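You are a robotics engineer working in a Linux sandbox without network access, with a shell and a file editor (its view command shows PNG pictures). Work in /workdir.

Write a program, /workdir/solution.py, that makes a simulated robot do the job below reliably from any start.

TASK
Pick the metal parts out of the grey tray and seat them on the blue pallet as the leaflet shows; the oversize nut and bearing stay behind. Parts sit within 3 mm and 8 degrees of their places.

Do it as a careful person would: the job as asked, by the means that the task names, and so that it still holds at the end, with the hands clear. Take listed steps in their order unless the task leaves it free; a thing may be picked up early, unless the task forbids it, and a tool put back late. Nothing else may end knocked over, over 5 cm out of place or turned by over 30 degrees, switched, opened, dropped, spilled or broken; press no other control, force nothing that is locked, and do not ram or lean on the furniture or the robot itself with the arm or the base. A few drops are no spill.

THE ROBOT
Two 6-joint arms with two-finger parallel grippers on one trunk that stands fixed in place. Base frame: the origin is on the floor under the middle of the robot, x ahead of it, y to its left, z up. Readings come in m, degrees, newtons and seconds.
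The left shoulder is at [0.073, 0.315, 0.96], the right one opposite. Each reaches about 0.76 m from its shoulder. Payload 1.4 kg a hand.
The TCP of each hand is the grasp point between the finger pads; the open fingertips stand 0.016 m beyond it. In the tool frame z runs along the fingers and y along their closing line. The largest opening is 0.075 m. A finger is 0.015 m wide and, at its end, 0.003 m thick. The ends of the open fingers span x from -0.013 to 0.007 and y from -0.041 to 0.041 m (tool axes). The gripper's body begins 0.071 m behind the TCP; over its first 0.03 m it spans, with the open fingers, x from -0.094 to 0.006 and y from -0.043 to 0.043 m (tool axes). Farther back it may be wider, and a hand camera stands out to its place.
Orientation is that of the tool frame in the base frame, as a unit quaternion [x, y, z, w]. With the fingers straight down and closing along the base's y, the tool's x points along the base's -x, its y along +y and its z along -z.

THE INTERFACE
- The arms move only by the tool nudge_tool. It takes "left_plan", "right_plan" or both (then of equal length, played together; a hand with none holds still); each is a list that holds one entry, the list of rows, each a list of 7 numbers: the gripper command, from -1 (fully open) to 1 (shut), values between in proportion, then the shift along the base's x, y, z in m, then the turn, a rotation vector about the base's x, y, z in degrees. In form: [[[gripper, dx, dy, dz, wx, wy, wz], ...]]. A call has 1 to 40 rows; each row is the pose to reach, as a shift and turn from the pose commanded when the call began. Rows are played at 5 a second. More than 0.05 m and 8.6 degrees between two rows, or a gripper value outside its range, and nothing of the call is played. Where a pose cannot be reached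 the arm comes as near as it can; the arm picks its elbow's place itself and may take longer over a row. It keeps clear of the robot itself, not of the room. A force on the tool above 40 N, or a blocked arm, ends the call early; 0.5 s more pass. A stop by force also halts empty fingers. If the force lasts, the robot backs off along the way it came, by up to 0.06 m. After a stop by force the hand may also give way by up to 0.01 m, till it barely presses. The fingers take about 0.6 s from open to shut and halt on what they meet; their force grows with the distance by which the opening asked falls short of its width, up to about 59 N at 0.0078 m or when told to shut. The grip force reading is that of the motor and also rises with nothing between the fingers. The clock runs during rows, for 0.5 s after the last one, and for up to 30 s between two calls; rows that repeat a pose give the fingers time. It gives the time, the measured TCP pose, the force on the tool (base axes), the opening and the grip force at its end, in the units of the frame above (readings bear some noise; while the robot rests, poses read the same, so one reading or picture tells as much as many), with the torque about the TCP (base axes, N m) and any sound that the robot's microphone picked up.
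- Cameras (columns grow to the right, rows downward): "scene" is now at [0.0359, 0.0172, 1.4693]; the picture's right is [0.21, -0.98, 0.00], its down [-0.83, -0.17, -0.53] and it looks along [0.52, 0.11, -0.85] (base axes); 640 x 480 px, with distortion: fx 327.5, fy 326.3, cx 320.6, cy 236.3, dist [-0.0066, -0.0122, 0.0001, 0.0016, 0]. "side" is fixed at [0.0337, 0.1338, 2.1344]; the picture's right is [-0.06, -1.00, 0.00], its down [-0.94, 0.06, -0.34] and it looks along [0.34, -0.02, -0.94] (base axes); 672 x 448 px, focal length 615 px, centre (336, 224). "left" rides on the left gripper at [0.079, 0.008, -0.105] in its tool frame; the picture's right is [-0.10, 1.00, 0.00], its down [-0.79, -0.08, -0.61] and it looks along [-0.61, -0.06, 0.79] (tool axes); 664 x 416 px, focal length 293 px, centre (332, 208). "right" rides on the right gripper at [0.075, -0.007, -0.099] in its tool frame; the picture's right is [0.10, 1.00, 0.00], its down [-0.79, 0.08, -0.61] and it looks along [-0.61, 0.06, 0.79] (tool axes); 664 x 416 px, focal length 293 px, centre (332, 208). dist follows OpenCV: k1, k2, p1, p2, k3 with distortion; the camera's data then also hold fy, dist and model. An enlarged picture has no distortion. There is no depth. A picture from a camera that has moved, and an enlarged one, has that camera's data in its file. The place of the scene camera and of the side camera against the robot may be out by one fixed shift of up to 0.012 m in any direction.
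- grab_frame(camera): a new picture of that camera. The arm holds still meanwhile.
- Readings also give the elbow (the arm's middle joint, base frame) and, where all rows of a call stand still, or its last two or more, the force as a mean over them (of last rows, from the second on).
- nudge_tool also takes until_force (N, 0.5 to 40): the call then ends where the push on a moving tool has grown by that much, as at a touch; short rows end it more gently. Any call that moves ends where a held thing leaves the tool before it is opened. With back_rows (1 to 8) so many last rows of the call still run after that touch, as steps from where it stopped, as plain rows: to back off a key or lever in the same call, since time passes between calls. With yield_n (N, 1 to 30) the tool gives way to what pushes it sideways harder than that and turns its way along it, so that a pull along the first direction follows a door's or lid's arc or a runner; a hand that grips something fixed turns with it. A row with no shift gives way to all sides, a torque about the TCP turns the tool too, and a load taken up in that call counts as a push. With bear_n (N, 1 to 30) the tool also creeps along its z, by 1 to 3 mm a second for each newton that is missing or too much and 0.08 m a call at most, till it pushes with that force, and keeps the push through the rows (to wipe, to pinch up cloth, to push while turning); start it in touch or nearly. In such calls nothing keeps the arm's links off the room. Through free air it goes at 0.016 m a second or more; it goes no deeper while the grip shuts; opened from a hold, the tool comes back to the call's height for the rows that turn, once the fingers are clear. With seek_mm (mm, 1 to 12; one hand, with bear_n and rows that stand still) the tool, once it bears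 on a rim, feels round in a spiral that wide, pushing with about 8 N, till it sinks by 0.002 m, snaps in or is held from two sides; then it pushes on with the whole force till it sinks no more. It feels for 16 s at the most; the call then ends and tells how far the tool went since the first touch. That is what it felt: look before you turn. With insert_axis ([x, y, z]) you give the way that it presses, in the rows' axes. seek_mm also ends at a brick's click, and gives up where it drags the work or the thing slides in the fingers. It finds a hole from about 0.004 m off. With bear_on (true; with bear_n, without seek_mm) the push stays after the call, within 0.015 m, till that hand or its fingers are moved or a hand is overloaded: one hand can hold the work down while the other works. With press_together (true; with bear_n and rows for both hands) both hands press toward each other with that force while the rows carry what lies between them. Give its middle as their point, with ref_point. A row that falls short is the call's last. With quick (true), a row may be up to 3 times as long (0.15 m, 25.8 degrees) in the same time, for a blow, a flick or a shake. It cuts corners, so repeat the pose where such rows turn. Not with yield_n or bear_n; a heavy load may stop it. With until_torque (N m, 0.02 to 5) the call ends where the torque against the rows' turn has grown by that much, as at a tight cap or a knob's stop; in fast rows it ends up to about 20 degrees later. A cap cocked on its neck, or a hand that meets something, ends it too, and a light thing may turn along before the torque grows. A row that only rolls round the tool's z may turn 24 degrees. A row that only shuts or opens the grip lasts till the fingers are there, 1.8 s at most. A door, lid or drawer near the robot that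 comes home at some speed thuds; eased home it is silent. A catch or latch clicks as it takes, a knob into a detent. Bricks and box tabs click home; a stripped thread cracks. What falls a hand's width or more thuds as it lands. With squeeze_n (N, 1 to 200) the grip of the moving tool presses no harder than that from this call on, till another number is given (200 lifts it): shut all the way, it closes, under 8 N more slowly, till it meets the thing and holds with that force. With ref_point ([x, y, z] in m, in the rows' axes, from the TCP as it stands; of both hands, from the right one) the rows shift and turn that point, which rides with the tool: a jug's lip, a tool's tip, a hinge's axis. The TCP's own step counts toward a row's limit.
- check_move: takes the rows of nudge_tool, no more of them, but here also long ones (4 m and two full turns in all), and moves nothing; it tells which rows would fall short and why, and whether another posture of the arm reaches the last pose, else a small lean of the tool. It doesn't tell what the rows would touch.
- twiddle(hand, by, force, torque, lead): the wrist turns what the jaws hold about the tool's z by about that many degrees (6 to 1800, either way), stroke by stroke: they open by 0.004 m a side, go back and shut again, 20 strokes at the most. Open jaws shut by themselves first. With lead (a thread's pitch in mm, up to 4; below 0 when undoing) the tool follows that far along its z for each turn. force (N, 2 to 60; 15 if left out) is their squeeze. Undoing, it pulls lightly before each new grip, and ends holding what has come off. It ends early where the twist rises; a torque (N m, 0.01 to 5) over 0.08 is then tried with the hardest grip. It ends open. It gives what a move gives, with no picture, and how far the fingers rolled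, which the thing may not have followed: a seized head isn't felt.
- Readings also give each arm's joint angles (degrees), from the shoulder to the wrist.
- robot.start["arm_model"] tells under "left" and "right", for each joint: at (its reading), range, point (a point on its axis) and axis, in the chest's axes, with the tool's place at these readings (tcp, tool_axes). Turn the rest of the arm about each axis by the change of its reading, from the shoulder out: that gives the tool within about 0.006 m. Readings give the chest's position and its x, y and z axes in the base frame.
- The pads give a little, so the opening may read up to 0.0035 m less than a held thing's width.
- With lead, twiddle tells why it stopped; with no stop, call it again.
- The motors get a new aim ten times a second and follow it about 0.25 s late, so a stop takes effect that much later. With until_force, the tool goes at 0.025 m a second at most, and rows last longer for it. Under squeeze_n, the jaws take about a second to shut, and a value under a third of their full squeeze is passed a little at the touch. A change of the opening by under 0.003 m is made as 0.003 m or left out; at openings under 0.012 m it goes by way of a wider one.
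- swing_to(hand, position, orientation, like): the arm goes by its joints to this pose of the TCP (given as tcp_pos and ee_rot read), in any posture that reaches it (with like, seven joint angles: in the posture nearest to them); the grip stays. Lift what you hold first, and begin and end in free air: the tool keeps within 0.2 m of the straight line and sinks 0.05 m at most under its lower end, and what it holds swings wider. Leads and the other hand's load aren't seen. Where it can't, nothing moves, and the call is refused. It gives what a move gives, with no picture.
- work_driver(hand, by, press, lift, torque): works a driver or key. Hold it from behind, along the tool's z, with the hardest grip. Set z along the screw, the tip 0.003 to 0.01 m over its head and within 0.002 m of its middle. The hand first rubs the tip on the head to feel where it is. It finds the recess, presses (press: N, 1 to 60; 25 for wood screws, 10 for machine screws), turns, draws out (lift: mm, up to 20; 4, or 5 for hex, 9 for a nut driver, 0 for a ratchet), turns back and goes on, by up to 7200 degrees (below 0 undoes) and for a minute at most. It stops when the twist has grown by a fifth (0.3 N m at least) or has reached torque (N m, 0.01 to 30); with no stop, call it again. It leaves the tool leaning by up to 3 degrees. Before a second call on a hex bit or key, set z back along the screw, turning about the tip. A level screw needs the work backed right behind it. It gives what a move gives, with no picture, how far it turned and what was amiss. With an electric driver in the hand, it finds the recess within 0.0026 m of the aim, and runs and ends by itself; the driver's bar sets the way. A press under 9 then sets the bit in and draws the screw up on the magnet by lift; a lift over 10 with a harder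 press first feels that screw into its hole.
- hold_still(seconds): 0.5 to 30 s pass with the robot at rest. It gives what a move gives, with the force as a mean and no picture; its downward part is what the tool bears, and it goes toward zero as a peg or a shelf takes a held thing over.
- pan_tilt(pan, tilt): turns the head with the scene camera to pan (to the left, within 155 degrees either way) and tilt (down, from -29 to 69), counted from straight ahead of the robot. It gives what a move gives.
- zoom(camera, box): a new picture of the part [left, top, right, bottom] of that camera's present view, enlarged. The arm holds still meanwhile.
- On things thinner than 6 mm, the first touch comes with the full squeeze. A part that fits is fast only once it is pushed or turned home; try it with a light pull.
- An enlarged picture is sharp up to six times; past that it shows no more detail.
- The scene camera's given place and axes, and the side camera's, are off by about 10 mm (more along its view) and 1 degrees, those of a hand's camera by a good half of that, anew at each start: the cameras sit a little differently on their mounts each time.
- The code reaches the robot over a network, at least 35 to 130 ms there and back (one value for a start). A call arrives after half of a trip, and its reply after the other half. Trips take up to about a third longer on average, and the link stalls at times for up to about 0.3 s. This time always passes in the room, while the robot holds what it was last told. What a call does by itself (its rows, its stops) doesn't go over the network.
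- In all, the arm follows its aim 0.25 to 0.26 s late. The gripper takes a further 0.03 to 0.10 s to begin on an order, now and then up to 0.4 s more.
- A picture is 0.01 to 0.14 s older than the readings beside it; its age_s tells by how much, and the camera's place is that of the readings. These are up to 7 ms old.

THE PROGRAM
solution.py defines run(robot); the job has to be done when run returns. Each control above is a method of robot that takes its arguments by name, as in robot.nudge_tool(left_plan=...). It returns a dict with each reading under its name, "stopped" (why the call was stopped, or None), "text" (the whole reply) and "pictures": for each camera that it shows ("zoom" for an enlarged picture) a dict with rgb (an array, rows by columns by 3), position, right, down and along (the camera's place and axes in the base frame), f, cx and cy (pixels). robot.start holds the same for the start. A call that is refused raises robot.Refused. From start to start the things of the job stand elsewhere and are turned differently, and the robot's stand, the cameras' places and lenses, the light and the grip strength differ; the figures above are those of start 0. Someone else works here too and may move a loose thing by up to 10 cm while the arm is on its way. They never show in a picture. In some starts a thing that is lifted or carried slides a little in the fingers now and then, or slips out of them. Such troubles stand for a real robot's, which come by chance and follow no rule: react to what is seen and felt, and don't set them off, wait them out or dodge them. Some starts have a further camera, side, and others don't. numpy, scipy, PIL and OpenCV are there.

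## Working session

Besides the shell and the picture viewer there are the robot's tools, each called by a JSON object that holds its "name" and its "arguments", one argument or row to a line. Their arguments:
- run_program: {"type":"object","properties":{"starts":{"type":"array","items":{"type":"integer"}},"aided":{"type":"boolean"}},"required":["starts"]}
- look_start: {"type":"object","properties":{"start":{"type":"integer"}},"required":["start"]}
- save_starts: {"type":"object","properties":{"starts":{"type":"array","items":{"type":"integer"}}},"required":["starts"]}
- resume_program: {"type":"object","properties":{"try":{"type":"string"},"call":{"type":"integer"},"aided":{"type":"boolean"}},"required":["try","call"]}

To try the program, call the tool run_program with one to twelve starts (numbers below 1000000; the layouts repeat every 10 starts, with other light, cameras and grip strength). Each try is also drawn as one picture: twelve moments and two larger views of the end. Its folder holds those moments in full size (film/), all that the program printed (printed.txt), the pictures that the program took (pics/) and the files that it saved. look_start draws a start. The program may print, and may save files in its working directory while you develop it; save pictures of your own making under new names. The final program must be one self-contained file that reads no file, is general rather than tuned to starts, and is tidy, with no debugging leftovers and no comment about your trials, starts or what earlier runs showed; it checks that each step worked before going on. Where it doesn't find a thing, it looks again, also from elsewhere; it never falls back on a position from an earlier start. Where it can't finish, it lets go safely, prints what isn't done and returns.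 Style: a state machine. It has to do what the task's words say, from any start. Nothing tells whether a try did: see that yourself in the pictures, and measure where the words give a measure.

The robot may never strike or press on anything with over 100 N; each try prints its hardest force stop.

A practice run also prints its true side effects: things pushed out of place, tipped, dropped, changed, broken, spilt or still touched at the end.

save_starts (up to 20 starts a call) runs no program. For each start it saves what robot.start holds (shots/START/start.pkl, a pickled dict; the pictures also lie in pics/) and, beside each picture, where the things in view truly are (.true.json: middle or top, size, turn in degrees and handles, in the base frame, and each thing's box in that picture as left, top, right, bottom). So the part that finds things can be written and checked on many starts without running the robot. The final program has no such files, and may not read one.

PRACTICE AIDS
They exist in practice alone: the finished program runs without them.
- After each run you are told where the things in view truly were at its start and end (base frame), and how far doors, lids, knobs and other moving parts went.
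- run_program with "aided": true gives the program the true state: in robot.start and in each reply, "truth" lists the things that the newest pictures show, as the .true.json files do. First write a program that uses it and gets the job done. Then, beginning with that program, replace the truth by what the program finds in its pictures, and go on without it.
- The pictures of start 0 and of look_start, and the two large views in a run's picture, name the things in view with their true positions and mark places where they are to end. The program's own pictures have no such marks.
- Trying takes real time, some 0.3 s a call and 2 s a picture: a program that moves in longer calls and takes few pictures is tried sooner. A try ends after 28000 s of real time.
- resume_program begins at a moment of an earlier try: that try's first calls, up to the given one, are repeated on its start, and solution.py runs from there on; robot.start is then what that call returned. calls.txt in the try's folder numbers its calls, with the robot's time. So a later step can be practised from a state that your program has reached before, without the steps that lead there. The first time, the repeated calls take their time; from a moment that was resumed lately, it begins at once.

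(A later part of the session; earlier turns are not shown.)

```bash
cd /workdir/dev; cat job.py
```

```text
# ---------------------------------------------------------------- the job

TRIES, PUSH = 10, 7 * MM
HEAD_POSES = [(0, 55), (0, 55), (0, 47), (14, 58), (-14, 58), (0, 64), (28, 50), (-28, 50)]


class Job:
    """The state machine: each state is a method that returns the next one, or None at the end."""

    def __init__(self, robot):
        self.link = Link(robot)
        self.arms, self.head, self.scene = self.link.arms, self.link.head, Scene(self.link.head)
        self.relief = self.planner = self.move = self.held = self.goal = None
        self.tries, self.deliveries, self.blind, self.searched = collections.Counter(), 0, 0, False
        self.dice = np.random.default_rng(0)

    def run(self):
        state, faults = self.prepare, 0
        while state:
            if DEBUG: log(state.__name__)
            try:
                state = state()
            except (self.link.robot.Refused, ValueError, cv2.error) as fault:
                if DEBUG: log('FAULT', _tb.format_exc())
                print(f"The step '{state.__name__}' failed: {fault}")
                faults += 1
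                state = self.survey if faults < 10 else self.finish if faults < 12 else None

    # ---- states

    def prepare(self):
        """Finds each hand's camera on its hand, and gets the arms out of the head camera's way."""
        for arm in self.arms:
            for turn in (-25, -10, -40):
                arm.swing(np.array([turn, -5, 88, 55, 90, 0]) * DEG)
                if arm.find_fingertips():
                    break
            arm.swing(PARK)
        self.head.turn(*HEAD_POSES[0])
        return self.survey

    def survey(self):
        """Parks the arms and looks at the pallet, the tray and all the parts."""
        for arm in self.arms:
            self.park(arm)
        if self.held and not self.holding():
            return self.lose
        if not self.scene.survey([apply(arm.tool(), hand_points(arm, arm.opening)) for arm in self.arms], self.held):
            return self.look_round
        self.relief, self.searched = Relief(self.scene), False
        if not self.arms[0].sightings and not self.arms[1].sightings:
            return self.calibrate
        if self.held:
            self.planner = Planner(self.arms, self.scene, self.held, self.planner.seat, self.dice)
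        return self.deliver if self.held else self.choose

    def look_round(self):
        """The tray or the pallet was not seen: looks again, then from other head poses, for which the arms learn anew."""
        self.blind += 1
        if self.blind >= len(HEAD_POSES):
            return self.finish
        if HEAD_POSES[self.blind] != HEAD_POSES[self.blind - 1]:
            self.head.turn(*HEAD_POSES[self.blind])
            self.scene.wood = None
            for arm in self.arms:
                arm.sightings = []
        return self.survey

    def calibrate(self):
        """Shows each arm the tray and the pallet from several postures, to learn the arm's errors."""
        for arm in self.arms:
            things = sorted((self.scene.tray, self.scene.pallet), key=lambda thing: length(thing.frame[:3, 3] - shoulder(arm.hand)))
            for thing, count in zip(things, (5, 3)):
                for q in viewpoints(arm, self.relief, thing.frame[:3, 3], count):
                    if self.travel(arm, q, 44 * MM):
                        self.bearings(arm, self.scene.landmarks(), (9,) if len(arm.sightings) < 2 else (4, 9))
            self.park(arm)
        return self.survey if any(arm.sightings for arm in self.arms) else self.look_round

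    def choose(self):
        """Takes the leaflet's first open step, and the easiest part for it; one that lies astray goes first."""
        seat = next((seat for seat in self.scene.pallet.seats if not seat.filled and self.tries[seat] < TRIES), None)
        if seat is None:
            return self.finish
        parts = [part for part in self.scene.parts if part.kind is seat.kind]
        if seat.kind in self.scene.missing() and not self.searched and (not parts or not self.tries[seat, "search"]):
            self.tries[seat, "search"] += 1
            return self.search
        self.tries[seat] += 1
        astray = [part for part in parts if part.ground is not self.scene.foam or part.handled]
        for candidates, rough in itertools.product((astray, [part for part in parts if part not in astray]), (False, True)):
            planners = [Planner(self.arms, self.scene, part, seat, self.tries[seat] > 2 and self.dice) for part in candidates]
            self.move, self.planner = min(((planner.taking(rough), planner) for planner in planners),
                                          key=lambda pair: pair[0].cost, default=(Move(), None))
            if self.move.cost < DEAD_END:
                if DEBUG: log(seat.kind.name, say(self.move))
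                return self.take
        if DEBUG: log(seat.kind.name, len(parts), 'NONE')
        self.tries[seat] += 3
        return self.survey

    def search(self):
        """Looks for missing parts with the hands' cameras: down along each wall of the tray, and onto the pallet."""
        self.searched, wanted = True, self.scene.missing()
        walls = apply(self.scene.tray.frame, np.array([-X, Y, -Y, X]) * [*Tray.OUTER, 0] / 2 - Tray.DEPTH * Z)
        for place in [*walls[np.argsort(walls[:, 0])], self.scene.pallet.frame[:3, 3]]:
            for arm in sorted(self.arms, key=lambda arm: length(place - shoulder(arm.hand))):
                if any(self.travel(arm, q, 44 * MM) for q in viewpoints(arm, self.relief, place, 1)):
                    self.comb(arm)
                    break
            for arm in self.arms:
                self.park(arm)
            if self.scene.missing() != wanted:
                break
        self.relief = Relief(self.scene)
        return self.choose

    def take(self):
        """Looks at the part from above, closes the fingers on it and lifts it."""
        arm, grip, part = self.move.arm, self.move.grip, self.planner.part
        part.frame, part.doubted = self.move.frame, True
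        arm.aim_opening(grip.opening)
        if not self.hover(arm, part.frame @ grip.frame, 0.06):
            return self.survey
        seen = Part(part.kind, self.as_seen(arm, part.frame), part.ground)
        view = arm.look(seen.middle + corners([0.035] * 3))
        fit = refit(seen, view, 12 * MM, 10 * DEG, sink=1.2 * MM)
        if DEBUG: note('take', part.kind.name, view, seen, fit, (fit.frame - seen.frame)[:3, 3] * 1e3)
        if fit.share < 0.33:
            return self.survey
        tool = fit.frame @ grip.frame
        if arm.alight(tool, LIFT, 2.5 * MM, 2 * MM) is None:
            return self.back_off
        shift = step_between(tool, arm.tool())[:3] * [1, 0, 1]
        arm.set_opening(0)
        if DEBUG: log('grip', round(arm.opening * 1e3, 1), 'off', step_between(tool, arm.tool())[:3] * 1e3)
        if not self.holding():
            return self.back_off
        self.scene.parts.remove(part)
        self.held, self.deliveries = Part(part.kind, part.frame), 0
        self.move.grip = Grip(grip.frame @ pose(shift=shift), grip.width, rough=grip.rough)
        arm.glide(raised(arm.tool(), LIFT))
        return self.deliver

    def deliver(self):
        """Carries the part to over its seat or, if this grip does not get it there, to over a bare place."""
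        arm, grip = self.move.arm, self.move.grip
        if not self.holding():
            return self.lose
        self.deliveries += 1
        if self.deliveries > 1:
            self.planner.dice = self.dice
        move = self.planner.placing(arm, grip, to_seat=self.deliveries <= 3)
        if DEBUG: log(say(move))
        if move.cost == math.inf or self.deliveries > 8:
            return self.let_go
        if not (self.hover(arm, move.frame @ grip.frame, 0.055 if move.seat else 0.04) and self.holding()):
            return self.deliver
        self.move = move
        return self.line_up if move.seat else self.set_down

    def set_down(self):
        """Lowers the part onto the bare place under it."""
        arm, frame = self.move.arm, self.move.frame
        tool = self.as_seen(arm, frame) @ self.move.grip.frame
        if not (arm.glide(raised(tool, LIFT), raised(tool, 5 * MM)) and self.holding()):
            return self.deliver
        arm.glide(raised(tool, -4 * MM), pace=0.005)
        if DEBUG: log('down', (arm.tool() - tool)[:3, 3] * 1e3)
        ground = min((self.scene.foam, self.scene.table), key=lambda ground: abs(ground.height - frame[2, 3]))
        part = Part(self.held.kind, frame, ground)
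        part.handled, part.doubted = True, self.move.grip.rough
        self.scene.parts.append(part)
        return self.back_off

    def let_go(self):
        """No good place can be reached: lowers the part onto whatever is under it."""
        arm = self.move.arm
        tools = raised(arm.tool(), -np.arange(0, 0.3, 2 * MM))
        arm.glide(tools[np.argmin(self.planner.relief.clearance(tools, self.bulk(arm)) > 0)])
        return self.back_off

    def line_up(self):
        """Brings the part just over its seat, as the hand's camera sees both."""
        arm, seat, pallet = self.move.arm, self.move.seat, self.scene.pallet
        for last in (False, True):
            self.measure_grip()
            offset = self.bearings(arm, [pallet, *pallet.seated()])
            if not self.holding():
                return self.lose
            if offset is None:
                return self.survey
            self.goal = offset @ self.move.frame @ self.move.grip.frame
            if self.planner.seating(arm, self.move.grip).cost == math.inf:
                return self.deliver
            if not (last or arm.glide(raised(self.goal, seat.entry + 7 * MM))):
                return self.deliver
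        return self.insert

    def insert(self):
        """Lowers the part into its seat; where it stays on top, tries again a little to each side."""
        arm, seat = self.move.arm, self.move.seat
        aim = arm.alight(raised(self.goal, seat.entry + 4 * MM), 0.01, 1.2 * MM, 4 * MM)
        twists = about(Z, np.array([1, 1, -1, -1, 1, -1, 0]) * 3 * DEG * bool(seat.kind.sides))
        for shift in [] if aim is None else [0 * X, *circle(3.2 * MM, 6)[0]]:
            over = pose(shift=shift) @ aim
            pushed = raised(over, -seat.entry - 4 * MM - PUSH)
            arm.glide(*[over] * bool(shift.any()), pushed, pace=0.006)
            if DEBUG: log('in', (arm.tool() - self.goal)[:3, 3] * 1e3)
            if (arm.tool() - self.goal)[2, 3] > 1.2 * MM and self.holding():
                arm.glide(*turned(pose(shift=[*circle(3 * MM, 6)[0], 0 * X]) @ pushed, twists))
                if DEBUG: log('wiggled', (arm.tool() - self.goal)[:3, 3] * 1e3)
            if not self.holding():
                break
            if (arm.tool() - self.goal)[2, 3] < max(3.2 * MM, 0.4 * seat.entry):
                arm.follow([arm.q])
                seat.filled = True
                return self.back_off
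            arm.glide(raised(over, 2 * MM))
        if not self.holding():
            return self.lose
        arm.glide(raised(self.goal, seat.entry + LIFT))
        return self.deliver

    def lose(self):
        """The part has left the fingers; the next survey tells whether it fell into its seat."""
        if DEBUG: log('LOST', self.held.kind.name, round(self.move.arm.opening * 1e3, 1), self.move.arm.tool()[:3, 3] * 1e3)
        if self.move.seat:
            self.move.seat.filled = True
        return self.back_off

    def back_off(self):
        """Lets go and lifts the fingers clear."""
        arm = self.move.arm
        arm.set_opening(self.move.grip.opening)
        self.held = None
        arm.glide(raised(arm.tool(), LIFT))
        self.relief = Relief(self.scene)
        return self.survey

    def finish(self):
        """Lays down what is still held, and tells how the job stands."""
        if self.held:
            self.deliveries = max(self.deliveries, 3)
            return self.deliver
        left = [seat.kind.name for seat in self.scene.pallet.seats if not seat.filled]
        print("Not seated: " + ", ".join(left) if left else "All twelve parts are seated.")
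        return None

    # ---- steps that states share

    def holding(self):
        return self.move.grip.holds(self.move.arm.opening)

    def load(self, arm):
        """Points on what the arm holds, in its tool's frame."""
        held = self.held and arm is self.move.arm
        return apply(inv(self.move.grip.frame), self.held.kind.shape.hull[::2]) if held else np.zeros((0, 3))

    def bulk(self, arm):
        return np.vstack([hand_points(arm, max(arm.opening, arm.aimed_opening())), self.load(arm)])

    def travel(self, arm, goal, wanted=14 * MM, relief=None, most_lack=0.59):
        """Swings an arm to these readings, if there is a way with room enough; tells whether it got there."""
        stops, lack = route(arm, relief or self.relief, goal, self.bulk(arm), wanted)
        if DEBUG and lack > 0.3: log('ROUTE LACKS', round(lack, 2))
        return lack <= most_lack and arm.swing(*stops)

    def hover(self, arm, tool, height):
        q = arm.solve(raised(tool, LIFT), 0.0)
        return not np.isnan(q[0]) and self.travel(arm, perch(arm, q, tool[2, 3] + height), relief=self.planner.relief)

    def park(self, arm):
        if np.abs(arm.q - PARK).max() > 3 * DEG:
            if any(self.travel(arm, PARK, 24 * MM, most_lack=1) if self.relief else arm.swing(PARK) for _ in range(3)):
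                arm.settle(PARK)

    def look(self, arm):
        """A whole picture of a hand's camera that knows what hides things in it, and what is too far off to tell."""
        view, load = arm.look(), self.load(arm)
        eye, fingers, cover = view.frame[:3, 3], view.hides, view.silhouette(apply(arm.tool(), load), 3 * MM)
        view.hides = lambda points: fingers(points) | view.under(cover, points) | (length(points - eye) > 0.55)
        return view

    def bearings(self, arm, things, reaches=(3, 7)):
        """Corrects an arm by what its camera sees of known things; gives how far off they still seem, or None."""
        view = self.look(arm)
        middle = view.on_plane(view.centre, self.scene.deck.height)
        group = Group([thing for thing in things if length(thing.frame[:3, 3] - middle) < 0.5], pose(shift=middle))
        for reach in reaches if group.members else ():
            fit = sight(group, view, arm.tool(), reach)
            if DEBUG: note('pallet', '', view, group, fit, step_between(arm.tool(), fit.frame @ inv(group.frame) @ arm.tool()) * np.repeat([1e3, 1 / DEG], 3), fit.count)
            if fit.share > 0.55 and fit.count > 40:
                return arm.learn(group.frame, view, fit)
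        return None

    def as_seen(self, arm, frame):
        """A pose in the scene, corrected for what is left of the arm's errors where it now stands."""
        offset = self.bearings(arm, self.scene.landmarks())
        return frame if offset is None else offset @ frame

    def comb(self, arm):
        """Sweeps all that the hand's camera sees for missing parts."""
        back = inv(self.as_seen(arm, np.eye(4)))

        def corrected(view):
            view.frame = back @ view.frame
            return view

        whole = corrected(self.look(arm))
        for ground in (self.scene.foam, self.scene.deck, self.scene.table):
            self.scene.sweep(ground, whole, lambda place: corrected(arm.look(place + corners([0.045, 0.045, 0.01]))))

    def measure_grip(self):
        """Finds the held part in the hand's camera; between the pads it can only have slid, or turned about their line."""
        arm, grip, part = self.move.arm, self.move.grip, self.held
        tool, shape = arm.tool(), part.kind.shape
        part.frame = tool @ inv(grip.frame)
        view = arm.look(part.middle + corners([shape.radius + 0.012] * 2 + [shape.height / 2 + 0.01]))
        slides = grid(span(6 * MM, 1.5 * MM), [0], span(6 * MM, 1.5 * MM))
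        frames = [tool @ pose(rot(turn * Y), PAD + slides) @ pose(shift=-PAD) @ inv(grip.frame) for turn in span(12 * DEG, 4 * DEG)]
        scores = np.concatenate([rank(part, view, group, 0.8 * MM) for group in frames])
        covariance = hinged(grip.frame @ pose(shift=PAD), [2 * MM, 0.5 * MM, 2 * MM, 0.01, 0.04, 0.015])
        fits = [fit_edges(part, view, start, covariance, [2, 1.2, 0.8, 0.6], part.frame)
                for start in [part.frame, *distinct(np.concatenate(frames), scores, 2, 3 * MM, 0.02)]]
        fit = max(fits, key=lambda fit: fit.share * (1.1 if fit is fits[0] else 1))
        if DEBUG: note('held', part.kind.name, view, part, fit, step_between(tool @ pose(shift=PAD), fit.frame @ grip.frame @ pose(shift=PAD)) * np.repeat([1e3, 1 / DEG], 3))
        if fit.share > 0.35:
            self.move.grip = Grip(inv(fit.frame) @ tool, grip.width)


def run(robot):
    Job(robot).run()
```

```bash
cd /workdir/dev; cat plan.py
```

```text
# ---------------------------------------------------------------- room for the hands

SAG = 18 * MM


def hand_points(arm, opening):
    """Points on the fingers, the gripper's body and the camera, in the tool's frame."""
    points = []
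    for z in np.array([16, 10, 3, -5, -13, -21, -30, -40, -54]) * MM:
        xs = np.linspace(finger_back(z), 0.007, int((0.007 - finger_back(z)) / 0.011) + 2)
        points.append(grid(xs, np.outer([-1, 1], opening / 2 + np.array([0, finger_thickness(z)])).ravel(), [z]))
    body = grid(np.linspace(-0.094, 0.006, 8), np.linspace(-0.052, 0.052, 8), [-0.065])
    wall = body[(np.abs(body[:, 0] + 0.044) > 0.049) | (np.abs(body[:, 1]) > 0.051)]
    lens = arm.mount[:3, 3]
    points += [body, *(wall - back * Z for back in (0.03, 0.065, 0.11)),
               apply(arm.mount, grid(*[[-0.014, 0, 0.014]] * 2, [0.002, -0.026])),
               np.linspace(lens, [0, lens[1], -0.12], 6)[1:]]
    return np.vstack(points)


class Relief:
    """The heights of all that stands on the table, widened by several margins."""

    CELL, CORNER, SHAPE = 2 * MM, np.array([0.0, -0.8]), (450, 800)
    MARGINS = np.array([2, 4, 6, 10, 14, 24, 44]) * MM

    def __init__(self, scene, without=()):
        table, pallet, tray, whole = scene.table.height, scene.pallet, scene.tray, scene.head.whole
        self.places = grid(*(np.arange(count) for count in self.SHAPE)).reshape(*self.SHAPE, 2) * self.CELL + self.CORNER
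        pixels = whole.pixels(np.dstack([self.places, np.full(self.SHAPE, table)])).astype(np.float32)
        self.bare, tall = (cv2.remap(mask.astype(np.uint8), pixels, None, cv2.INTER_NEAREST) for mask in (scene.bare, scene.tall))
        self.heights = (table + 0.3 * tall).astype(np.float32)
        self.paint(tray.outline(Tray.OUTER), tray.frame[2, 3])
        self.paint(tray.outline(Tray.FOAM), scene.foam.height, 1)
        self.paint(apply(pallet.frame, pallet.box), scene.deck.height)
        for seat in pallet.seats:
            if seat.pin and seat not in without:
                self.paint(apply(pallet.frame, seat.middle + circle(seat.pin[0], 12)[0]), scene.deck.height + seat.pin[1])
        for middle, radius in scene.lumps:
            self.paint(middle + circle(radius, 12)[0], middle[2] + 0.02)
        for part in scene.parts + pallet.seated():
            if part not in without:
                for piece in sorted(apply(part.frame, np.array(part.kind.shape.pieces)), key=lambda p: p[:, 2].max()):
                    self.paint(piece, piece[:, 2].max())
        self.widened = np.dstack([cv2.dilate(self.heights, disc(margin / self.CELL)) for margin in self.MARGINS])

    def paint(self, points, height, bare=0):
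        outline = cv2.convexHull(np.round((points[:, :2] - self.CORNER)[:, ::-1] / self.CELL * 8).astype(np.int32))
        cv2.fillConvexPoly(self.heights, outline, float(height), cv2.LINE_8, 3)
        cv2.fillConvexPoly(self.bare, outline, bare, cv2.LINE_8, 3)

    def cells(self, places):
        cells = np.clip((places[..., :2] - self.CORNER) / self.CELL + 0.5, 0, np.array(self.SHAPE) - 1).astype(int)
        return cells[..., 0], cells[..., 1]

    def clearance(self, tools, points, landing=False):
        """The margin that points of the tool keep in each pose; when landing, the fingertips need it only sideways."""
        places = apply(tools.astype(np.float32), points)
        above = np.clip((0.01 - points[:, 2:]) / 0.03, 0 if landing else 1, 1) * self.MARGINS
        clear = (self.widened[self.cells(places)] + above.astype(np.float32) < places[..., 2:]).all(-2)
        return np.r_[0, self.MARGINS][clear.sum(-1)]


def perch(arm, q, height):
    """Readings that raise the tool from these to a height: nearly straight up if the arm can, else by its shoulder."""
    tool = arm.tool(q)
    inward = unit((shoulder(arm.hand) - tool[:3, 3]) * [1, 1, 0])
    tools = pose(shift=np.outer([0, 0.01, 0.02, 0.035, 0.05], inward)) @ raised(tool, max(0, height - tool[2, 3]))
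    leaning_back = q - np.outer(np.arange(60) * DEG, [0, 1, 0, 0, 0, 0])
    lifted = leaning_back[np.argmax(arm.tool(leaning_back)[:, 2, 3] >= height)]
    return next((straight for straight in arm.solve(tools) if not np.isnan(straight[0])), lifted)


def route(arm, relief, goal, points, wanted):
    """The stops of the lowest way to these readings that keeps the tool's points clear, and the share of room it lacks."""
    lowest, routes = arm.tool(np.array([arm.q, goal]))[:, 2, 3].min(), []
    for rise in (0, 0.02, 0.04, 0.06, 0.085, 0.11, 0.14, 0.18, 0.24):
        stops = [arm.q, *(perch(arm, end, lowest + rise) for end in (arm.q, goal)), goal]
        way = np.concatenate([np.linspace(a, b, int(np.abs(b - a).max() / 0.03) + 2) for a, b in zip(stops, stops[1:])])
        tools = arm.tool(way)
        places = apply(tools, points[[0, -1]])
        away = np.minimum(length((places - places[0])[..., :2]).max(1), length((places - places[-1])[..., :2]).max(1))
        need = np.minimum(wanted, 0.5 * away)
        room = relief.clearance(raised(tools, -np.minimum(SAG, 0.3 * away)), points)
        lack = np.maximum(1 - (room + 1e-4) / (need + 1e-4), 0.6 * cramped(arm.hand, way) * (away > 0.02)).max()
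        routes.append((rise + 100 * lack ** 2, [b for a, b in zip(stops, stops[1:]) if np.abs(b - a).max() > 0.3 * DEG], lack))
    return min(routes, key=lambda entry: entry[0])[1:]


def viewpoints(arm, relief, place, count):
    """Readings from which the hand's camera sees a place: first from high above it, then as unlike as can be."""
    dice = np.random.default_rng(0)
    heading = math.atan2(*(place - shoulder(arm.hand))[1::-1])
    yaw, pitch, roll, far, across, below = dice.uniform([-1.9, -0.3, -0.5, 0.2, -0.35, -0.5], [1.9, 0.3, 0.5, 0.4, 0.35, -0.1],
                                                        (1500, 6)).T
    turn = about(Z, heading) @ about(-Y, pitch + 0.2) @ about(X, roll) @ about(Z, yaw) @ DOWN @ arm.mount[:3, :3]
    sight = (turn @ unit(np.c_[across, below, 1 + 0 * far])[..., None])[..., 0]
    tools = pose(turn, place - far[:, None] * sight) @ inv(arm.mount)
    qs = arm.solve(tools, 0.08)
    fine = ~np.isnan(qs[:, 0]) & (sight[:, 2] < -0.6) & (tools[:, 2, 3] < place[2] + 0.25)
    fine &= (qs[:, 0] > -0.7) & (tools[:, 1, 3] * SIDE[arm.hand] < 0.2)
    fine[fine] = relief.clearance(raised(tools[fine], -0.03), hand_points(arm, FULL_OPENING)) > 0.04
    qs, steepness = qs[fine], -sight[fine, 2] + tools[fine, 2, 3]
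    chosen = [np.argmin(np.abs(qs[:, 5]) + np.abs(qs[:, 4] - math.pi / 2) - 8 * steepness)] if len(qs) else []
    while 0 < len(chosen) < count:
        chosen.append(length((qs[:, None] - qs[chosen]) * [1.5, 1.5, 1.5, 1, 1, 0.5]).min(1).argmax())
    return list(qs[chosen])


# ---------------------------------------------------------------- choosing grips and places

PAD = np.array([-0.0005, 0.0, 0.011])
GAP, LIFT = 6 * MM, 0.026
RELAY, DEAD_END = 3.0, 40.0


class Grip:
    """The tool's pose in a part's frame, the width between the pads, and a cost for being less sure than the best.

    A rough grip only serves to lay the part down in a better way.
    """

    def __init__(self, frame, width, cost=0.0, rough=False, gap=GAP):
        self.frame, self.width, self.cost, self.rough = frame, width, cost, rough
        self.opening = min(width + 2 * gap, FULL_OPENING)

    def holds(self, opening):
        return (0.45 * self.width if self.rough else self.width - 4 * MM) < opening < self.width + 2.5 * MM


def grips(kind):
    """The ways to take a part: the pads on its axis, the tool pitched about their closing line."""
    pitches = [0, 12, 22, 32] + ([40, 45, 50, 55, 65, 78, 90, 102, 115] if kind.name == "screw" else [])
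    ends = np.array([[0.007, 0, TIP[2]], [finger_back(TIP[2]), 0, TIP[2]]]) - PAD
    for rank_, (turn, width, tip_height) in enumerate(kind.holds):
        for pitch in sorted({side * value for value in pitches for side in (-1, 1)}):
            axes = tool_turn(0, pitch * DEG)
            tips, side = ends @ axes.T, np.sign(pitch)
            back = max(0, (side * tips[:, 0]).max() + 2 * MM - width * MM / 2) if abs(pitch) > 35 else 0
            pad = np.array([-side * back, 0, tip_height * MM - tips[:, 2].min()])
            yield Grip(pose(rot(turn * DEG * Z)) @ pose(axes, pad - axes @ PAD), width * MM,
                       3.0 * rank_ + 2.0 * (-48 < pitch < -35))


def rough_grips(part):
    """The ways to take a part just as it lies: over its middle, closing along one of its axes."""
    hull = apply(part.frame, part.kind.shape.hull)
    pad = np.r_[part.middle[:2], max(part.middle[2], hull[:, 2].min() + 9 * MM)]
    for rank_, line in enumerate(part.frame[:3, :3].T):
        if abs(line[2]) < 0.2:
            for turn, pitch, gap in itertools.product((-90, 90), (0, -17, 17, -33, 33), (GAP, GAP / 2)):
                axes = tool_turn(math.atan2(line[1], line[0]) + turn * DEG, pitch * DEG)
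                yield Grip(inv(part.frame) @ pose(axes, pad - axes @ PAD), np.ptp(hull @ axes[:, 1]),
                           bool(rank_) + 8.0 * (gap < GAP), True, gap)


class Move:
    """An arm's pose for taking a part or for putting it down, with the part's pose and the cost of all that follows."""

    def __init__(self, cost=math.inf, arm=None, grip=None, frame=None, seat=None):
        self.cost, self.arm, self.grip, self.frame, self.seat = cost, arm, grip, frame, seat


class Planner:
    """Finds the easiest way to bring one part to its seat: at once, or by way of a bare place that both arms reach."""

    def __init__(self, arms, scene, part, seat, dice=None):
        self.arms, self.scene, self.part, self.seat, self.dice = arms, scene, part, seat, dice
        self.relief = Relief(scene, (part, seat))
        self.grips = list(grips(part.kind))

    def efforts(self, arm, grip, frames):
        """For each pose of the part, the least effort of holding it there, and the look-alike pose that it takes."""
        turns = self.part.kind.turns
        rises = (frames[:, 2, :3] @ (turns @ grip.frame)[:, :3, :3]).transpose(1, 0, 2)
        index = np.nonzero((rises[..., 2] < -0.5) & (np.abs(rises[..., 1]) < 0.13))
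        tools = frames[index[0]] @ (turns @ grip.frame)[index[1]]
        q = np.stack([arm.solve(tools, 0.04), arm.solve(raised(tools, LIFT), 0.015)])
        fine = ~np.isnan(q).any((0, 2))
        index, q, tools = tuple(column[fine] for column in index), q[1, fine], tools[fine]
        room = self.relief.clearance(tools, hand_points(arm, grip.opening), landing=True)
        strain = ((q[:, 4] - math.pi / 2) / 1.2) ** 2 + (q[:, 5] / 2.4) ** 4 + 3 * np.maximum(0.8 - q[:, 2], 0)
        costs = np.full(rises.shape[:2], math.inf)
        costs[index] = (np.where(room > 0, np.interp(room / MM, [2, 4, 6, 10, 14], [10, 3, 1.2, 0.3, 0]), math.inf)
                        + strain + 6 * (1 + tools[:, 2, 2]))
        if self.dice:
            costs += self.dice.uniform(0, 1.5) + self.dice.uniform(0, 1.0, costs.shape)
        return costs.min(1), frames @ turns[costs.argmin(1)]

    def seating(self, arm, grip):
        costs, frames = self.efforts(arm, grip, raised(self.scene.pallet.frame @ self.seat.frame, [2 * MM]))
        return Move(costs[0], arm, grip, raised(frames[0], -2 * MM), self.seat)

    def bare_poses(self, tip):
        """Poses of the part, touching the ground at this tip, well inside the bare places that the arms reach."""
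        kind, relief = self.part.kind, self.relief
        free = cv2.erode(relief.bare, disc(0.02 / relief.CELL)).astype(bool) & (relief.widened[..., 4] < relief.heights + MM)
        places = np.dstack([relief.places, relief.heights])[::12, ::12][free[::12, ::12]]
        reaches = np.array([length(places[:, :2] - shoulder(arm.hand)[:2]) for arm in self.arms])
        places = places[(reaches.min(0) < 0.55) & (reaches.max(0) < 0.8)]
        yaws = np.arange(0, 360, 20) if tip else np.arange(0, 360 / (kind.sides or 24), 15)
        frames = kind.resting(tip, yaws * DEG, places[:, None]).reshape(-1, 4, 4)
        return frames[free[relief.cells(apply(frames, kind.shape.hull[::3]))].all(1)]

    def spots(self):
        """Poses of the part on bare places, and the cost of bringing it from each to its seat."""
        frames = self.bare_poses(self.part.kind.rests[0])
        holds = list(itertools.product(self.arms, self.grips))
        efforts = np.array([self.efforts(arm, grip, frames)[0] + grip.cost for arm, grip in holds])
        held = np.array([self.seating(arm, grip).cost for arm, grip in holds])
        for _ in range(3):
            lying = (efforts + held[:, None]).min(0) + RELAY
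            held = np.minimum(held, (efforts + lying).min(1, initial=math.inf))
        return frames, np.minimum(lying, DEAD_END)

    def righting(self, arm, grip):
        """Where to let go of a roughly held part: as near to its usual rest as can be, so that it settles that way."""
        for tip in np.array([0, 15, 30, 40, 50, 90, 105, 120, 135, 180]) * DEG:
            costs, frames = self.efforts(arm, grip, self.bare_poses(self.part.kind.rests[0] + tip))
            costs = costs + 2 * RELAY * (frames[:, 2, 3] < self.scene.foam.height - 0.01) + 5 * tip
            if costs.min(initial=math.inf) < math.inf:
                return Move(costs.min(), arm, grip, frames[costs.argmin()])
        return Move()

    def placing(self, arm, grip, to_seat=True):
        """Where the part goes next when this arm holds it so."""
        if grip.rough:
            return self.righting(arm, grip)
        direct = self.seating(arm, grip) if to_seat else Move()
        if direct.cost < RELAY + 1 or not len(self.spots[0]):
            return direct
        frames, onward = self.spots
        costs, frames = self.efforts(arm, grip, frames)
        best = (costs + onward).argmin()
        return min(direct, Move(costs[best] + onward[best], arm, grip, frames[best]), key=lambda move: move.cost)

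    def taking(self, rough=False):
        """Which arm takes the part, and how."""
        moves = []
        for arm, grip in itertools.product(self.arms, list(rough_grips(self.part)) if rough else self.grips):
            costs, frames = self.efforts(arm, grip, self.part.frame[None])
            moves.append(Move(costs[0] + grip.cost, arm, grip, frames[0]))
        best = Move()
        for move in sorted(moves, key=lambda move: move.cost):
            if move.cost < best.cost:
                move.cost += self.placing(move.arm, move.grip).cost
                best = min(best, move, key=lambda move: move.cost)
        return best
```

```bash
cd /workdir/dev; cat find.py
```

```text
# ---------------------------------------------------------------- finding things in pictures

def disc(radius):
    return cv2.getStructuringElement(cv2.MORPH_ELLIPSE, (2 * int(round(radius)) + 1,) * 2)


def opened(mask, radius):
    return cv2.morphologyEx(mask.astype(np.uint8), cv2.MORPH_OPEN, disc(radius)).astype(bool)


def colours(view):
    return cv2.GaussianBlur(view.rgb, (0, 0), 1).transpose(2, 0, 1)


def tint(view):
    """Each pixel's colour, whatever its brightness: the logarithms of red and green over blue."""
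    light = np.log(view.smooth(1.0) + 0.004)
    return light[..., :2] - light[..., 2:]


def blue_mask(view):
    red, green, blue = colours(view)
    return (blue - red > np.maximum(0.42 * blue, 0.15)) & (blue > green)


def warm_mask(view):
    """Bronze, brass and the red seal."""
    red, _, blue = colours(view)
    return (red - blue > 0.6 * red) & (red > 0.15)


def wood_mask(view, wood):
    """The pixels that have the table's colour, lit or in shade."""
    red, green = (tint(view) - np.log(wood[:2] / wood[2])).transpose(2, 0, 1)
    return (np.abs(red) < 0.45) & (np.abs(green - 0.55 * red) < 0.16) & (view.smooth(1.0)[..., 0] > 0.25 * wood[0])


def patches(mask, scale, least=70e-6):
    """The mask's patches of at least that area (square metres), largest first; scale is in pixels per metre."""
    mask = cv2.morphologyEx(opened(mask, 1.1 * MM * scale).astype(np.uint8), cv2.MORPH_CLOSE, disc(3 * MM * scale))
    _, labels, stats, _ = cv2.connectedComponentsWithStats(mask)
    areas = stats[1:, cv2.CC_STAT_AREA]
    return [labels == label + 1 for label in np.argsort(-areas) if areas[label] > least * scale ** 2]


def footprint(view, patch, height):
    """The middle, the long side and the heading of a patch that lies at this height."""
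    flat = view.on_plane(np.argwhere(patch)[:, ::-1], height)[:, :2]
    middle, sides, angle = cv2.minAreaRect(flat.astype(np.float32))
    return np.array([*middle, height]), sorted(sides), (angle + (90 if sides[1] > sides[0] else 0)) * DEG


def pallet_guesses(view, height=None):
    """Rough poses of the pallet, from the largest blue patches; without a height, their size tells how far off they are."""
    eye = view.frame[:3, 3]
    for patch in patches(blue_mask(view), 1 / MM)[:3]:
        middle, sides, yaw = footprint(view, patch, eye[2] - 1)
        drop = (Pallet.LENGTH + Pallet.WIDTH + 0.012) / sum(sides) if height is None else eye[2] - height
        yield pose(rot(yaw * Z), eye + drop * (middle - eye))


def tray_guesses(view, height, wood):
    """Rough poses of the tray: a bright rim with dark inside it and the table round it."""
    cell, xs, ys = 6 * MM, np.arange(0.0, 1.1, 6 * MM), np.arange(-0.9, 0.9, 6 * MM)
    pixels = view.pixels(grid(xs, ys, [height])).reshape(len(xs), len(ys), 2).astype(np.float32)
    bright = np.log(view.sample(pixels, 1.0).mean(-1) + 0.01)
    table = cv2.remap(wood_mask(view, wood).astype(np.float32), pixels[..., 0], pixels[..., 1], cv2.INTER_NEAREST)
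    found = []
    for yaw in np.arange(-90, 90, 3) * DEG:
        local = np.abs(grid(span(0.3, cell), span(0.3, cell), [0]) @ rot(yaw * Z))[:, :2]
        beyond = (local - np.array(Tray.OUTER) / 2).max(1).reshape(len(span(0.3, cell)), -1)
        rim, inside, round_it = (band / band.sum() for band in (
            (beyond > -0.014) & (beyond < 0), (beyond > -0.04) & (beyond < -0.016), (beyond > 0.003) & (beyond < 0.03)))
        score = cv2.filter2D(bright, -1, rim - inside) + cv2.filter2D(table, -1, round_it - rim - inside)
        row, column = np.unravel_index(score.argmax(), score.shape)
        found.append((score.max(), pose(rot(yaw * Z), [xs[row], ys[column], height])))
    scores, frames = (np.array(column) for column in zip(*found))
    yield from distinct(frames, scores, 3, 0.03, 0.2)


def fit_large(model, view, starts, covariance, prior=None):
    """The best fit of the pallet, the tray or a group from these rough poses."""
    fits = [fit_edges(model, view, start, covariance, [9, 6, 4, 3, 2, 1.5, 1, 0.8], prior) for start in starts]
    return max(fits, key=lambda fit: fit.count)


class Group:
    """Several things as one model with this frame."""

    def __init__(self, things, frame):
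        self.frame = frame
        self.members = [(thing, inv(frame) @ thing.frame) for thing in things]

    def edges(self, eye):
        edges = Edges()
        for thing, frame in self.members:
            own, axes = thing.edges(apply(inv(frame), eye)), frame[:3, :3].T
            edges.add(apply(frame, own.points), own.along @ axes, own.out @ axes, own.look, own.seen, own.weight)
        edges.done()
        for thing, frame in self.members:
            if isinstance(thing, Tray):
                edges.seen = edges.seen & ~thing.hides(apply(inv(frame), edges.points), apply(inv(frame), eye))
        return edges


def sight(group, view, tool, reach):
    """Fits a group in the picture of a hand's camera, whose line of sight may be off by reach (degrees)."""
    eye, axes = view.frame[:3, 3], view.frame[:3, :3]
    turns = axes @ rot(grid(span(reach, 1), span(reach, 1), span(reach / 2, 4)) * DEG) @ axes.T
    nearer = np.outer(span(reach * 4 * MM, 0.012), -Z)
    frames = (pose(turns, eye + nearer[:, None]) @ pose(shift=-eye) @ group.frame).reshape(-1, 4, 4)
    starts = [group.frame, *distinct(frames, rank(group, view, frames, 3 * MM), 3, 0.01, 0.05)]
    covariance = hinged(inv(group.frame) @ tool, [reach * 2.5 * MM] * 3 + [reach / 4 * DEG] * 3)
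    return fit_large(group, view, starts, covariance, group.frame)


def head_surplus(frame, view, odd):
    """How much wider a screw in this pose looks at its head than at its tip, in a map of what is not the ground."""
    across = span(11 * MM, 0.5 * MM)[:, None] * unit(np.cross(Z, apply(inv(frame), view.frame[:3, 3])))
    widths = []
    for height in (50 * MM, 6 * MM):
        points = (height + span(3 * MM, MM))[:, None, None] * Z + across
        section = cv2.remap(odd, view.pixels(apply(frame, points)).astype(np.float32), None, cv2.INTER_LINEAR).mean(0)
        widths.append((2 * section > section.max() + min(section[0], section[-1])).sum() * 0.5 * MM)
    return widths[0] - widths[1]


def fit_gleam(part, view, reach, turn):
    """Fits a screw that lies on its side. Its outline mirrors the ground, so the band along its top has to tell."""
    light = view.smooth(1.0) + 0.004
    near = view.silhouette(part.middle + circle(0.045, 8)[0])
    if not near.any():
        return Fit(part.frame)
    change = np.log(light / np.median(light[near], 0))
    odd = np.clip(np.maximum(np.abs(change[..., 2] - change[..., 0]) / 0.7, change.mean(-1) / 1.4), 0, 1)
    fit = Fit(part.frame)
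    for reach, step, turns in ((reach, 1.5 * MM, span(turn, 5 * DEG)), (1.5 * MM, 0.3 * MM, span(4 * DEG, DEG))):
        blurred = cv2.GaussianBlur(odd, (0, 0), max(0.5, (step / 2 + 0.3 * MM) * view.scale(part.middle)))
        start = fit.frame
        centre = apply(start, part.kind.middle)
        shifts = pose(shift=grid(span(reach, step), span(reach, step), [0]) + centre)
        for angle in turns:
            frames = shifts @ pose(rot(angle * Z)) @ pose(shift=-centre) @ start
            frame, means = frames[len(frames) // 2], []
            for points in part.kind.shape.gleam(apply(inv(frame), view.frame[:3, 3]), part.up):
                pixels = view.pixels(apply(frames, points[~view.hides(apply(frame, points))])).astype(np.float32)
                means.append(cv2.remap(blurred, pixels, None, cv2.INTER_LINEAR).sum(1) / len(points) if pixels.size else 0)
            scores = np.broadcast_to(means[0] - means[1], len(frames))
            if scores.max() > fit.share:
                fit = Fit(frames[scores.argmax()], scores.max())
    return Fit(fit.frame, fit.share * np.interp(head_surplus(fit.frame, view, odd) / MM, [-4, 3], [0.4, 1]))


def refit(part, view, reach, turn=0.0, sink=0.7 * MM, tip=0.01):
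    """The best fit of a part within a reach (m) and a turn of its supposed pose."""
    if part.kind.name == "screw" and abs(part.up[2]) < 0.9:
        return fit_gleam(part, view, reach, turn)
    turns = span(turn, 10 * DEG) if part.kind.sides or abs(part.up[2]) < 0.9 else [0.0]
    covariance = spread(part.up, 5 * MM, sink, 0.3, tip)
    fits = [fit_edges(part, view, start, covariance, [2.5, 1.5, 1])
            for start in search(part, view, part.frame, part.middle, reach, 2 * MM, turns, 2)]
    return max(fits, key=lambda fit: fit.count, default=Fit(part.frame))


def colour_match(kind, view, mask):
    """How well the colour under a mask suits a kind, from 0 to 1."""
    warm = warm_mask(view) & mask
    if warm.sum() < 0.15 * mask.sum():
        return 1.0 if kind.hue is None else 0.3
    red, green, _ = colours(view)
    return 0.3 + 0.7 * math.exp(-((np.median(green[warm] / red[warm]) - (kind.hue or 2)) / 0.2) ** 2)


def explain(view, patch, ground, kind, tip):
    """The score and the pose with which a part of this kind, resting at this tip, explains a patch of the picture."""
    middle, sides, heading = footprint(view, patch, ground.height + 10 * MM)
    size, match = max(2 * kind.shape.radius, kind.shape.height), colour_match(kind, view, patch)
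    if not 0.6 * size < sides[1] < size + 0.04 or match < 0.4:
        return
    light, upright = np.sqrt(view.smooth(1.0).max(-1)) * patch, abs(math.cos(tip)) > 0.9
    turn = 10 * DEG if size > 0.05 else 30 * DEG if upright else 90 * DEG
    for yaw in heading + math.pi * (np.arange(1 if upright else 2) + (kind.name == "screw") / 2):
        part = Part(kind, kind.resting(tip, yaw, middle - 10 * MM * Z), ground)
        eye = view.frame[:3, 3]
        part.frame[:2, 3] += ((eye - middle) * (part.middle[2] - middle[2]) / (eye[2] - middle[2]))[:2]
        fit = refit(part, view, 10 * MM, turn)
        part.frame = fit.frame
        cover = part.cover(view, 0.5 * MM)
        explained, filled = light[cover].sum() / light.sum(), patch[cover].sum() / max(cover.sum(), 1)
        score = match * fit.share * explained ** 2 * min(1, 2 * filled)
        if DEBUG: note('identify', kind.name, view, part, fit, np.array([match, explained, filled, score, tip / DEG]))
        yield score, part


def identify(view, patch, ground, kinds):
    """The best score for a patch of the picture, and the part that has it; the usual rests are tried first."""
    found = [(0.0, None)]
    for rests in (slice(1), slice(1, None)):
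        if max(score for score, _ in found) < 0.55:
            found += [pair for kind in kinds for tip in kind.rests[rests] for pair in explain(view, patch, ground, kind, tip)]
    return max(found, key=lambda pair: pair[0])


class Ground:
    """A level face that parts can rest on; things(view) masks what on it is not the face itself."""

    def __init__(self, name, things):
        self.name, self.things, self.height = name, things, None


class Scene:
    """What is known of the table and the things on it, in the head camera's levelled frame."""

    def __init__(self, head):
        self.head, self.pallet, self.tray = head, Pallet(), Tray()
        self.foam, self.deck, self.table = (Ground("tray", self.on_foam), Ground("pallet", self.on_deck),
                                            Ground("table", self.on_table))
        self.parts, self.lumps = [], []
        self.wood = self.outline = self.bare = self.tall = self.held = None

    def survey(self, hands, held=None):
        """Looks at everything anew; hands are the outlines of the parked grippers. Tells whether it found enough."""
        whole, self.held = self.head.look(), held
        if self.wood is None and not self.find_level(whole):
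            return False
        if not (self.locate(self.pallet, pallet_guesses(whole, self.deck.height), *self.pallet.seated())
                and self.locate(self.tray, tray_guesses(whole, self.table.height + Tray.HEIGHT, self.wood))):
            return False
        for seat in self.pallet.seats:
            seat.filled = seat.filled and (self.sits(seat, self.pallet.view) or self.sits(seat))
        self.map_table(whole, hands)
        self.find_parts()
        return True

    def find_level(self, whole):
        """Levels the head camera by the tray's rim, and learns the table's height and colour."""
        for pallet in pallet_guesses(whole):
            box = apply(pallet, self.pallet.box)
            wood = np.median(whole.smooth(1.0)[whole.silhouette(box, 0.04) & ~whole.silhouette(box, 0.01)], 0) + 0.004
            for guess in tray_guesses(whole, pallet[2, 3] - Pallet.HEIGHT + Tray.HEIGHT, wood):
                view = self.head.look(apply(guess, self.tray.box * [1.1, 1.1, 1]))
                fit, covariance = Fit(guess), spread(Z, 0.03, 0.03, 0.1, 0.1)
                for _ in range(2):
                    shifts = np.outer([0, -0.025, 0.025, -0.05, 0.05], fit.frame[:3, 3] - view.frame[:3, 3])
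                    fit = fit_large(self.tray, view, pose(shift=shifts) @ fit.frame, covariance)
                if DEBUG: note('locate', 'level', view, self.tray, fit)
                if fit.share > 0.8:
                    self.wood, self.tray.frame = wood, self.head.level(fit.frame)
                    self.table.height = self.tray.frame[2, 3] - Tray.HEIGHT
                    self.foam.height, self.deck.height = self.tray.frame[2, 3] - Tray.DEPTH, self.table.height + Pallet.HEIGHT
                    return True
        return False

    def locate(self, thing, guesses, *riders):
        """Finds the pallet or the tray, with what rides on it: where it was, or else near one of the guesses."""
        model, best, view = Group([thing, *riders], thing.frame) if riders else thing, Fit(None, 0.5), None
        for guess in itertools.chain([] if thing.frame is None else [thing.frame], guesses):
            close = self.head.look(apply(guess, thing.box * [1.1, 1.1, 1]))
            starts = [guess] if guess is thing.frame else [guess, guess @ pose(rot(math.pi * Z))]
            for _ in range(2):
                fit = fit_large(model, close, starts, spread(Z, 0.03, 0.02 * MM, 0.1, 0.0002))
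                starts = [raised(levelled(fit.frame), guess[2, 3] - fit.frame[2, 3])]
            if DEBUG: note('locate', type(thing).__name__, close, model, fit)
            if fit.share > best.share:
                best, view = Fit(starts[0], fit.share), close
            if best.share > 0.75:
                break
        if view:
            thing.frame, thing.view = best.frame, view
        return view is not None

    def sits(self, seat, view=None):
        """Whether a picture, or else a close-up, shows the seat's part where and as it has to be."""
        part, hull = self.pallet.part_in(seat), seat.kind.shape.hull
        view = view or self.head.closeup(part.middle)
        fit = fit_edges(part, view, part.frame, spread(Z, 2 * MM, 1 * MM, 0.06, 0.03), [2.5, 1.5, 1])
        found, wanted = (view.pixels(apply(frame, hull[hull[:, 2] > part.sunk])) for frame in (fit.frame, part.frame))
        off = length(found - wanted).max() / view.scale(part.middle)
        top = view.silhouette(apply(part.frame, hull[hull[:, 2] > seat.kind.shape.height - 1.5 * MM]))
        if DEBUG: note('sits', seat.kind.name, view, part, fit, off * 1e3, blue_mask(view)[top].mean())
        return fit.share > 0.4 and off < 1.8 * MM and blue_mask(view)[top].sum() < 0.4 * top.sum()

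    def landmarks(self):
        return [self.pallet, self.tray, *self.pallet.seated(), *self.parts]

    def fixtures(self, view, margin):
        """A mask of the tray and of the pallet with all that can stand on it."""
        pallet = self.pallet.box + np.outer(self.pallet.box[:, 2] == 0, 0.015 * Z)
        return np.any([view.silhouette(apply(self.tray.frame, self.tray.box), margin),
                       view.silhouette(apply(self.pallet.frame, pallet), margin),
                       *(part.cover(view, margin) for part in self.pallet.seated())], 0)

    def map_table(self, whole, hands):
        """Finds the table's outline, its bare places, and what stands tall on it."""
        fixtures = self.fixtures(whole, 6 * MM)
        wood = wood_mask(whole, self.wood)
        top = patches(opened(wood, 2) | fixtures, 1 / MM)[0]
        self.outline = whole.on_plane(cv2.convexHull(np.argwhere(top & wood)[:, ::-1])[:, 0], self.table.height)
        other = whole.silhouette(self.outline) & ~top & ~np.any([whole.silhouette(hand, 0.04) for hand in hands], 0)
        self.bare, self.tall = top & wood & ~fixtures, opened(other, 0.04 * whole.scale(self.pallet.frame[:3, 3]))
        self.tall = cv2.dilate(self.tall.astype(np.uint8), disc(12)).astype(bool) & other

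    def on_foam(self, view):
        region = view.silhouette(self.tray.outline(Tray.FOAM, Tray.DEPTH, -3 * MM))
        region &= view.silhouette(self.tray.outline(Tray.INNER, 0, -2 * MM))
        light = view.smooth(1.5).max(-1)
        return region & ((light > 2.6 * np.median(light[region]) + 0.004) | warm_mask(view)) if region.any() else region

    def on_deck(self, view):
        region = view.silhouette(apply(self.pallet.frame, self.pallet.box * [0.98, 0.97, 0]))
        for hull in self.pallet.features():
            region &= ~view.silhouette(hull, 1.5 * MM)
        return region & ~blue_mask(view)

    def on_table(self, view):
        region = view.silhouette(self.outline - 0.015 * unit(self.outline - self.outline.mean(0))) & ~self.fixtures(view, 3 * MM)
        return region & ~wood_mask(view, np.median(view.smooth(1.0)[region], 0) + 0.004) if region.any() else region

    def missing(self):
        """The kinds of which fewer parts are known than the kit has."""
        known = [part.kind for part in self.parts + self.pallet.seated() + [self.held] if part]
        return [kind for kind in KINDS.values() if known.count(kind) < kind.count]

    def still_there(self, part):
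        views = {self.foam: self.tray.view, self.deck: self.pallet.view}
        view = views.get(part.ground) or self.head.closeup(part.middle)
        fit = refit(part, view, 8 * MM, 10 * DEG)
        part.frame = fit.frame
        cover = part.cover(view)
        things = part.ground.things(view) & cover
        if DEBUG: note('still', part.kind.name, view, part, fit, things.sum() / cover.sum())
        return fit.share > 0.4 and things.sum() > 0.2 * cover.sum() and colour_match(part.kind, view, things) > 0.4

    def find_parts(self):
        self.parts, self.lumps = [part for part in self.parts if not part.doubted and self.still_there(part)], []
        for ground, view in ((self.foam, self.tray.view), (self.deck, self.pallet.view), (self.table, self.head.whole)):
            if self.missing():
                self.lumps += self.sweep(ground, view, self.head.closeup)

    def strays(self, ground, view):
        """The patches on a ground that neither a known part nor the camera's own hand explains."""
        mask = ground.things(view)
        for part in self.parts:
            mask &= ~part.cover(view, 2.5 * MM)
        mask[mask] = ~view.hides(view.on_plane(np.argwhere(mask)[:, ::-1], ground.height))
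        return patches(mask, view.scale(view.on_plane(view.size / 2, ground.height)))

    def sweep(self, ground, view, closeup):
        """Takes a close look at each stray patch on a ground, and adds the missing parts; gives the other lumps."""
        found, lumps = [], []
        for patch in self.strays(ground, view):
            middle, sides, _ = footprint(view, patch, ground.height + 10 * MM)
            if sides[1] > 0.12 or sides[0] < 6 * MM or any(length(part.middle - middle) < 0.02 for part in self.parts):
                continue
            close = closeup(middle)
            near = close.silhouette(middle + circle(sides[1] / 2, 8)[0])
            sharp = max(self.strays(ground, close), key=lambda mask: (mask & near).sum(), default=~near)
            score, part = identify(close, sharp, ground, self.missing()) if (sharp & near).any() else (0.0, None)
            found.append((score, part, (middle, sides[1] / 2)))
        for score, part, lump in sorted(found, key=lambda item: -item[0]):
            if DEBUG and (score < .55 or abs(part.up[2] - math.cos(part.kind.rests[0])) > .1): log('  swept', ground.name, part and (part.kind.name, round(math.degrees(math.acos(np.clip(part.up[2], -1, 1))))), round(score, 2), lump[0] * 1e3)
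            if score < 0.3 or part.kind not in self.missing():
                lumps.append(lump)
            elif all(length(other.middle - part.middle) > 0.012 for other in self.parts):
                self.parts.append(part)
        return lumps
```

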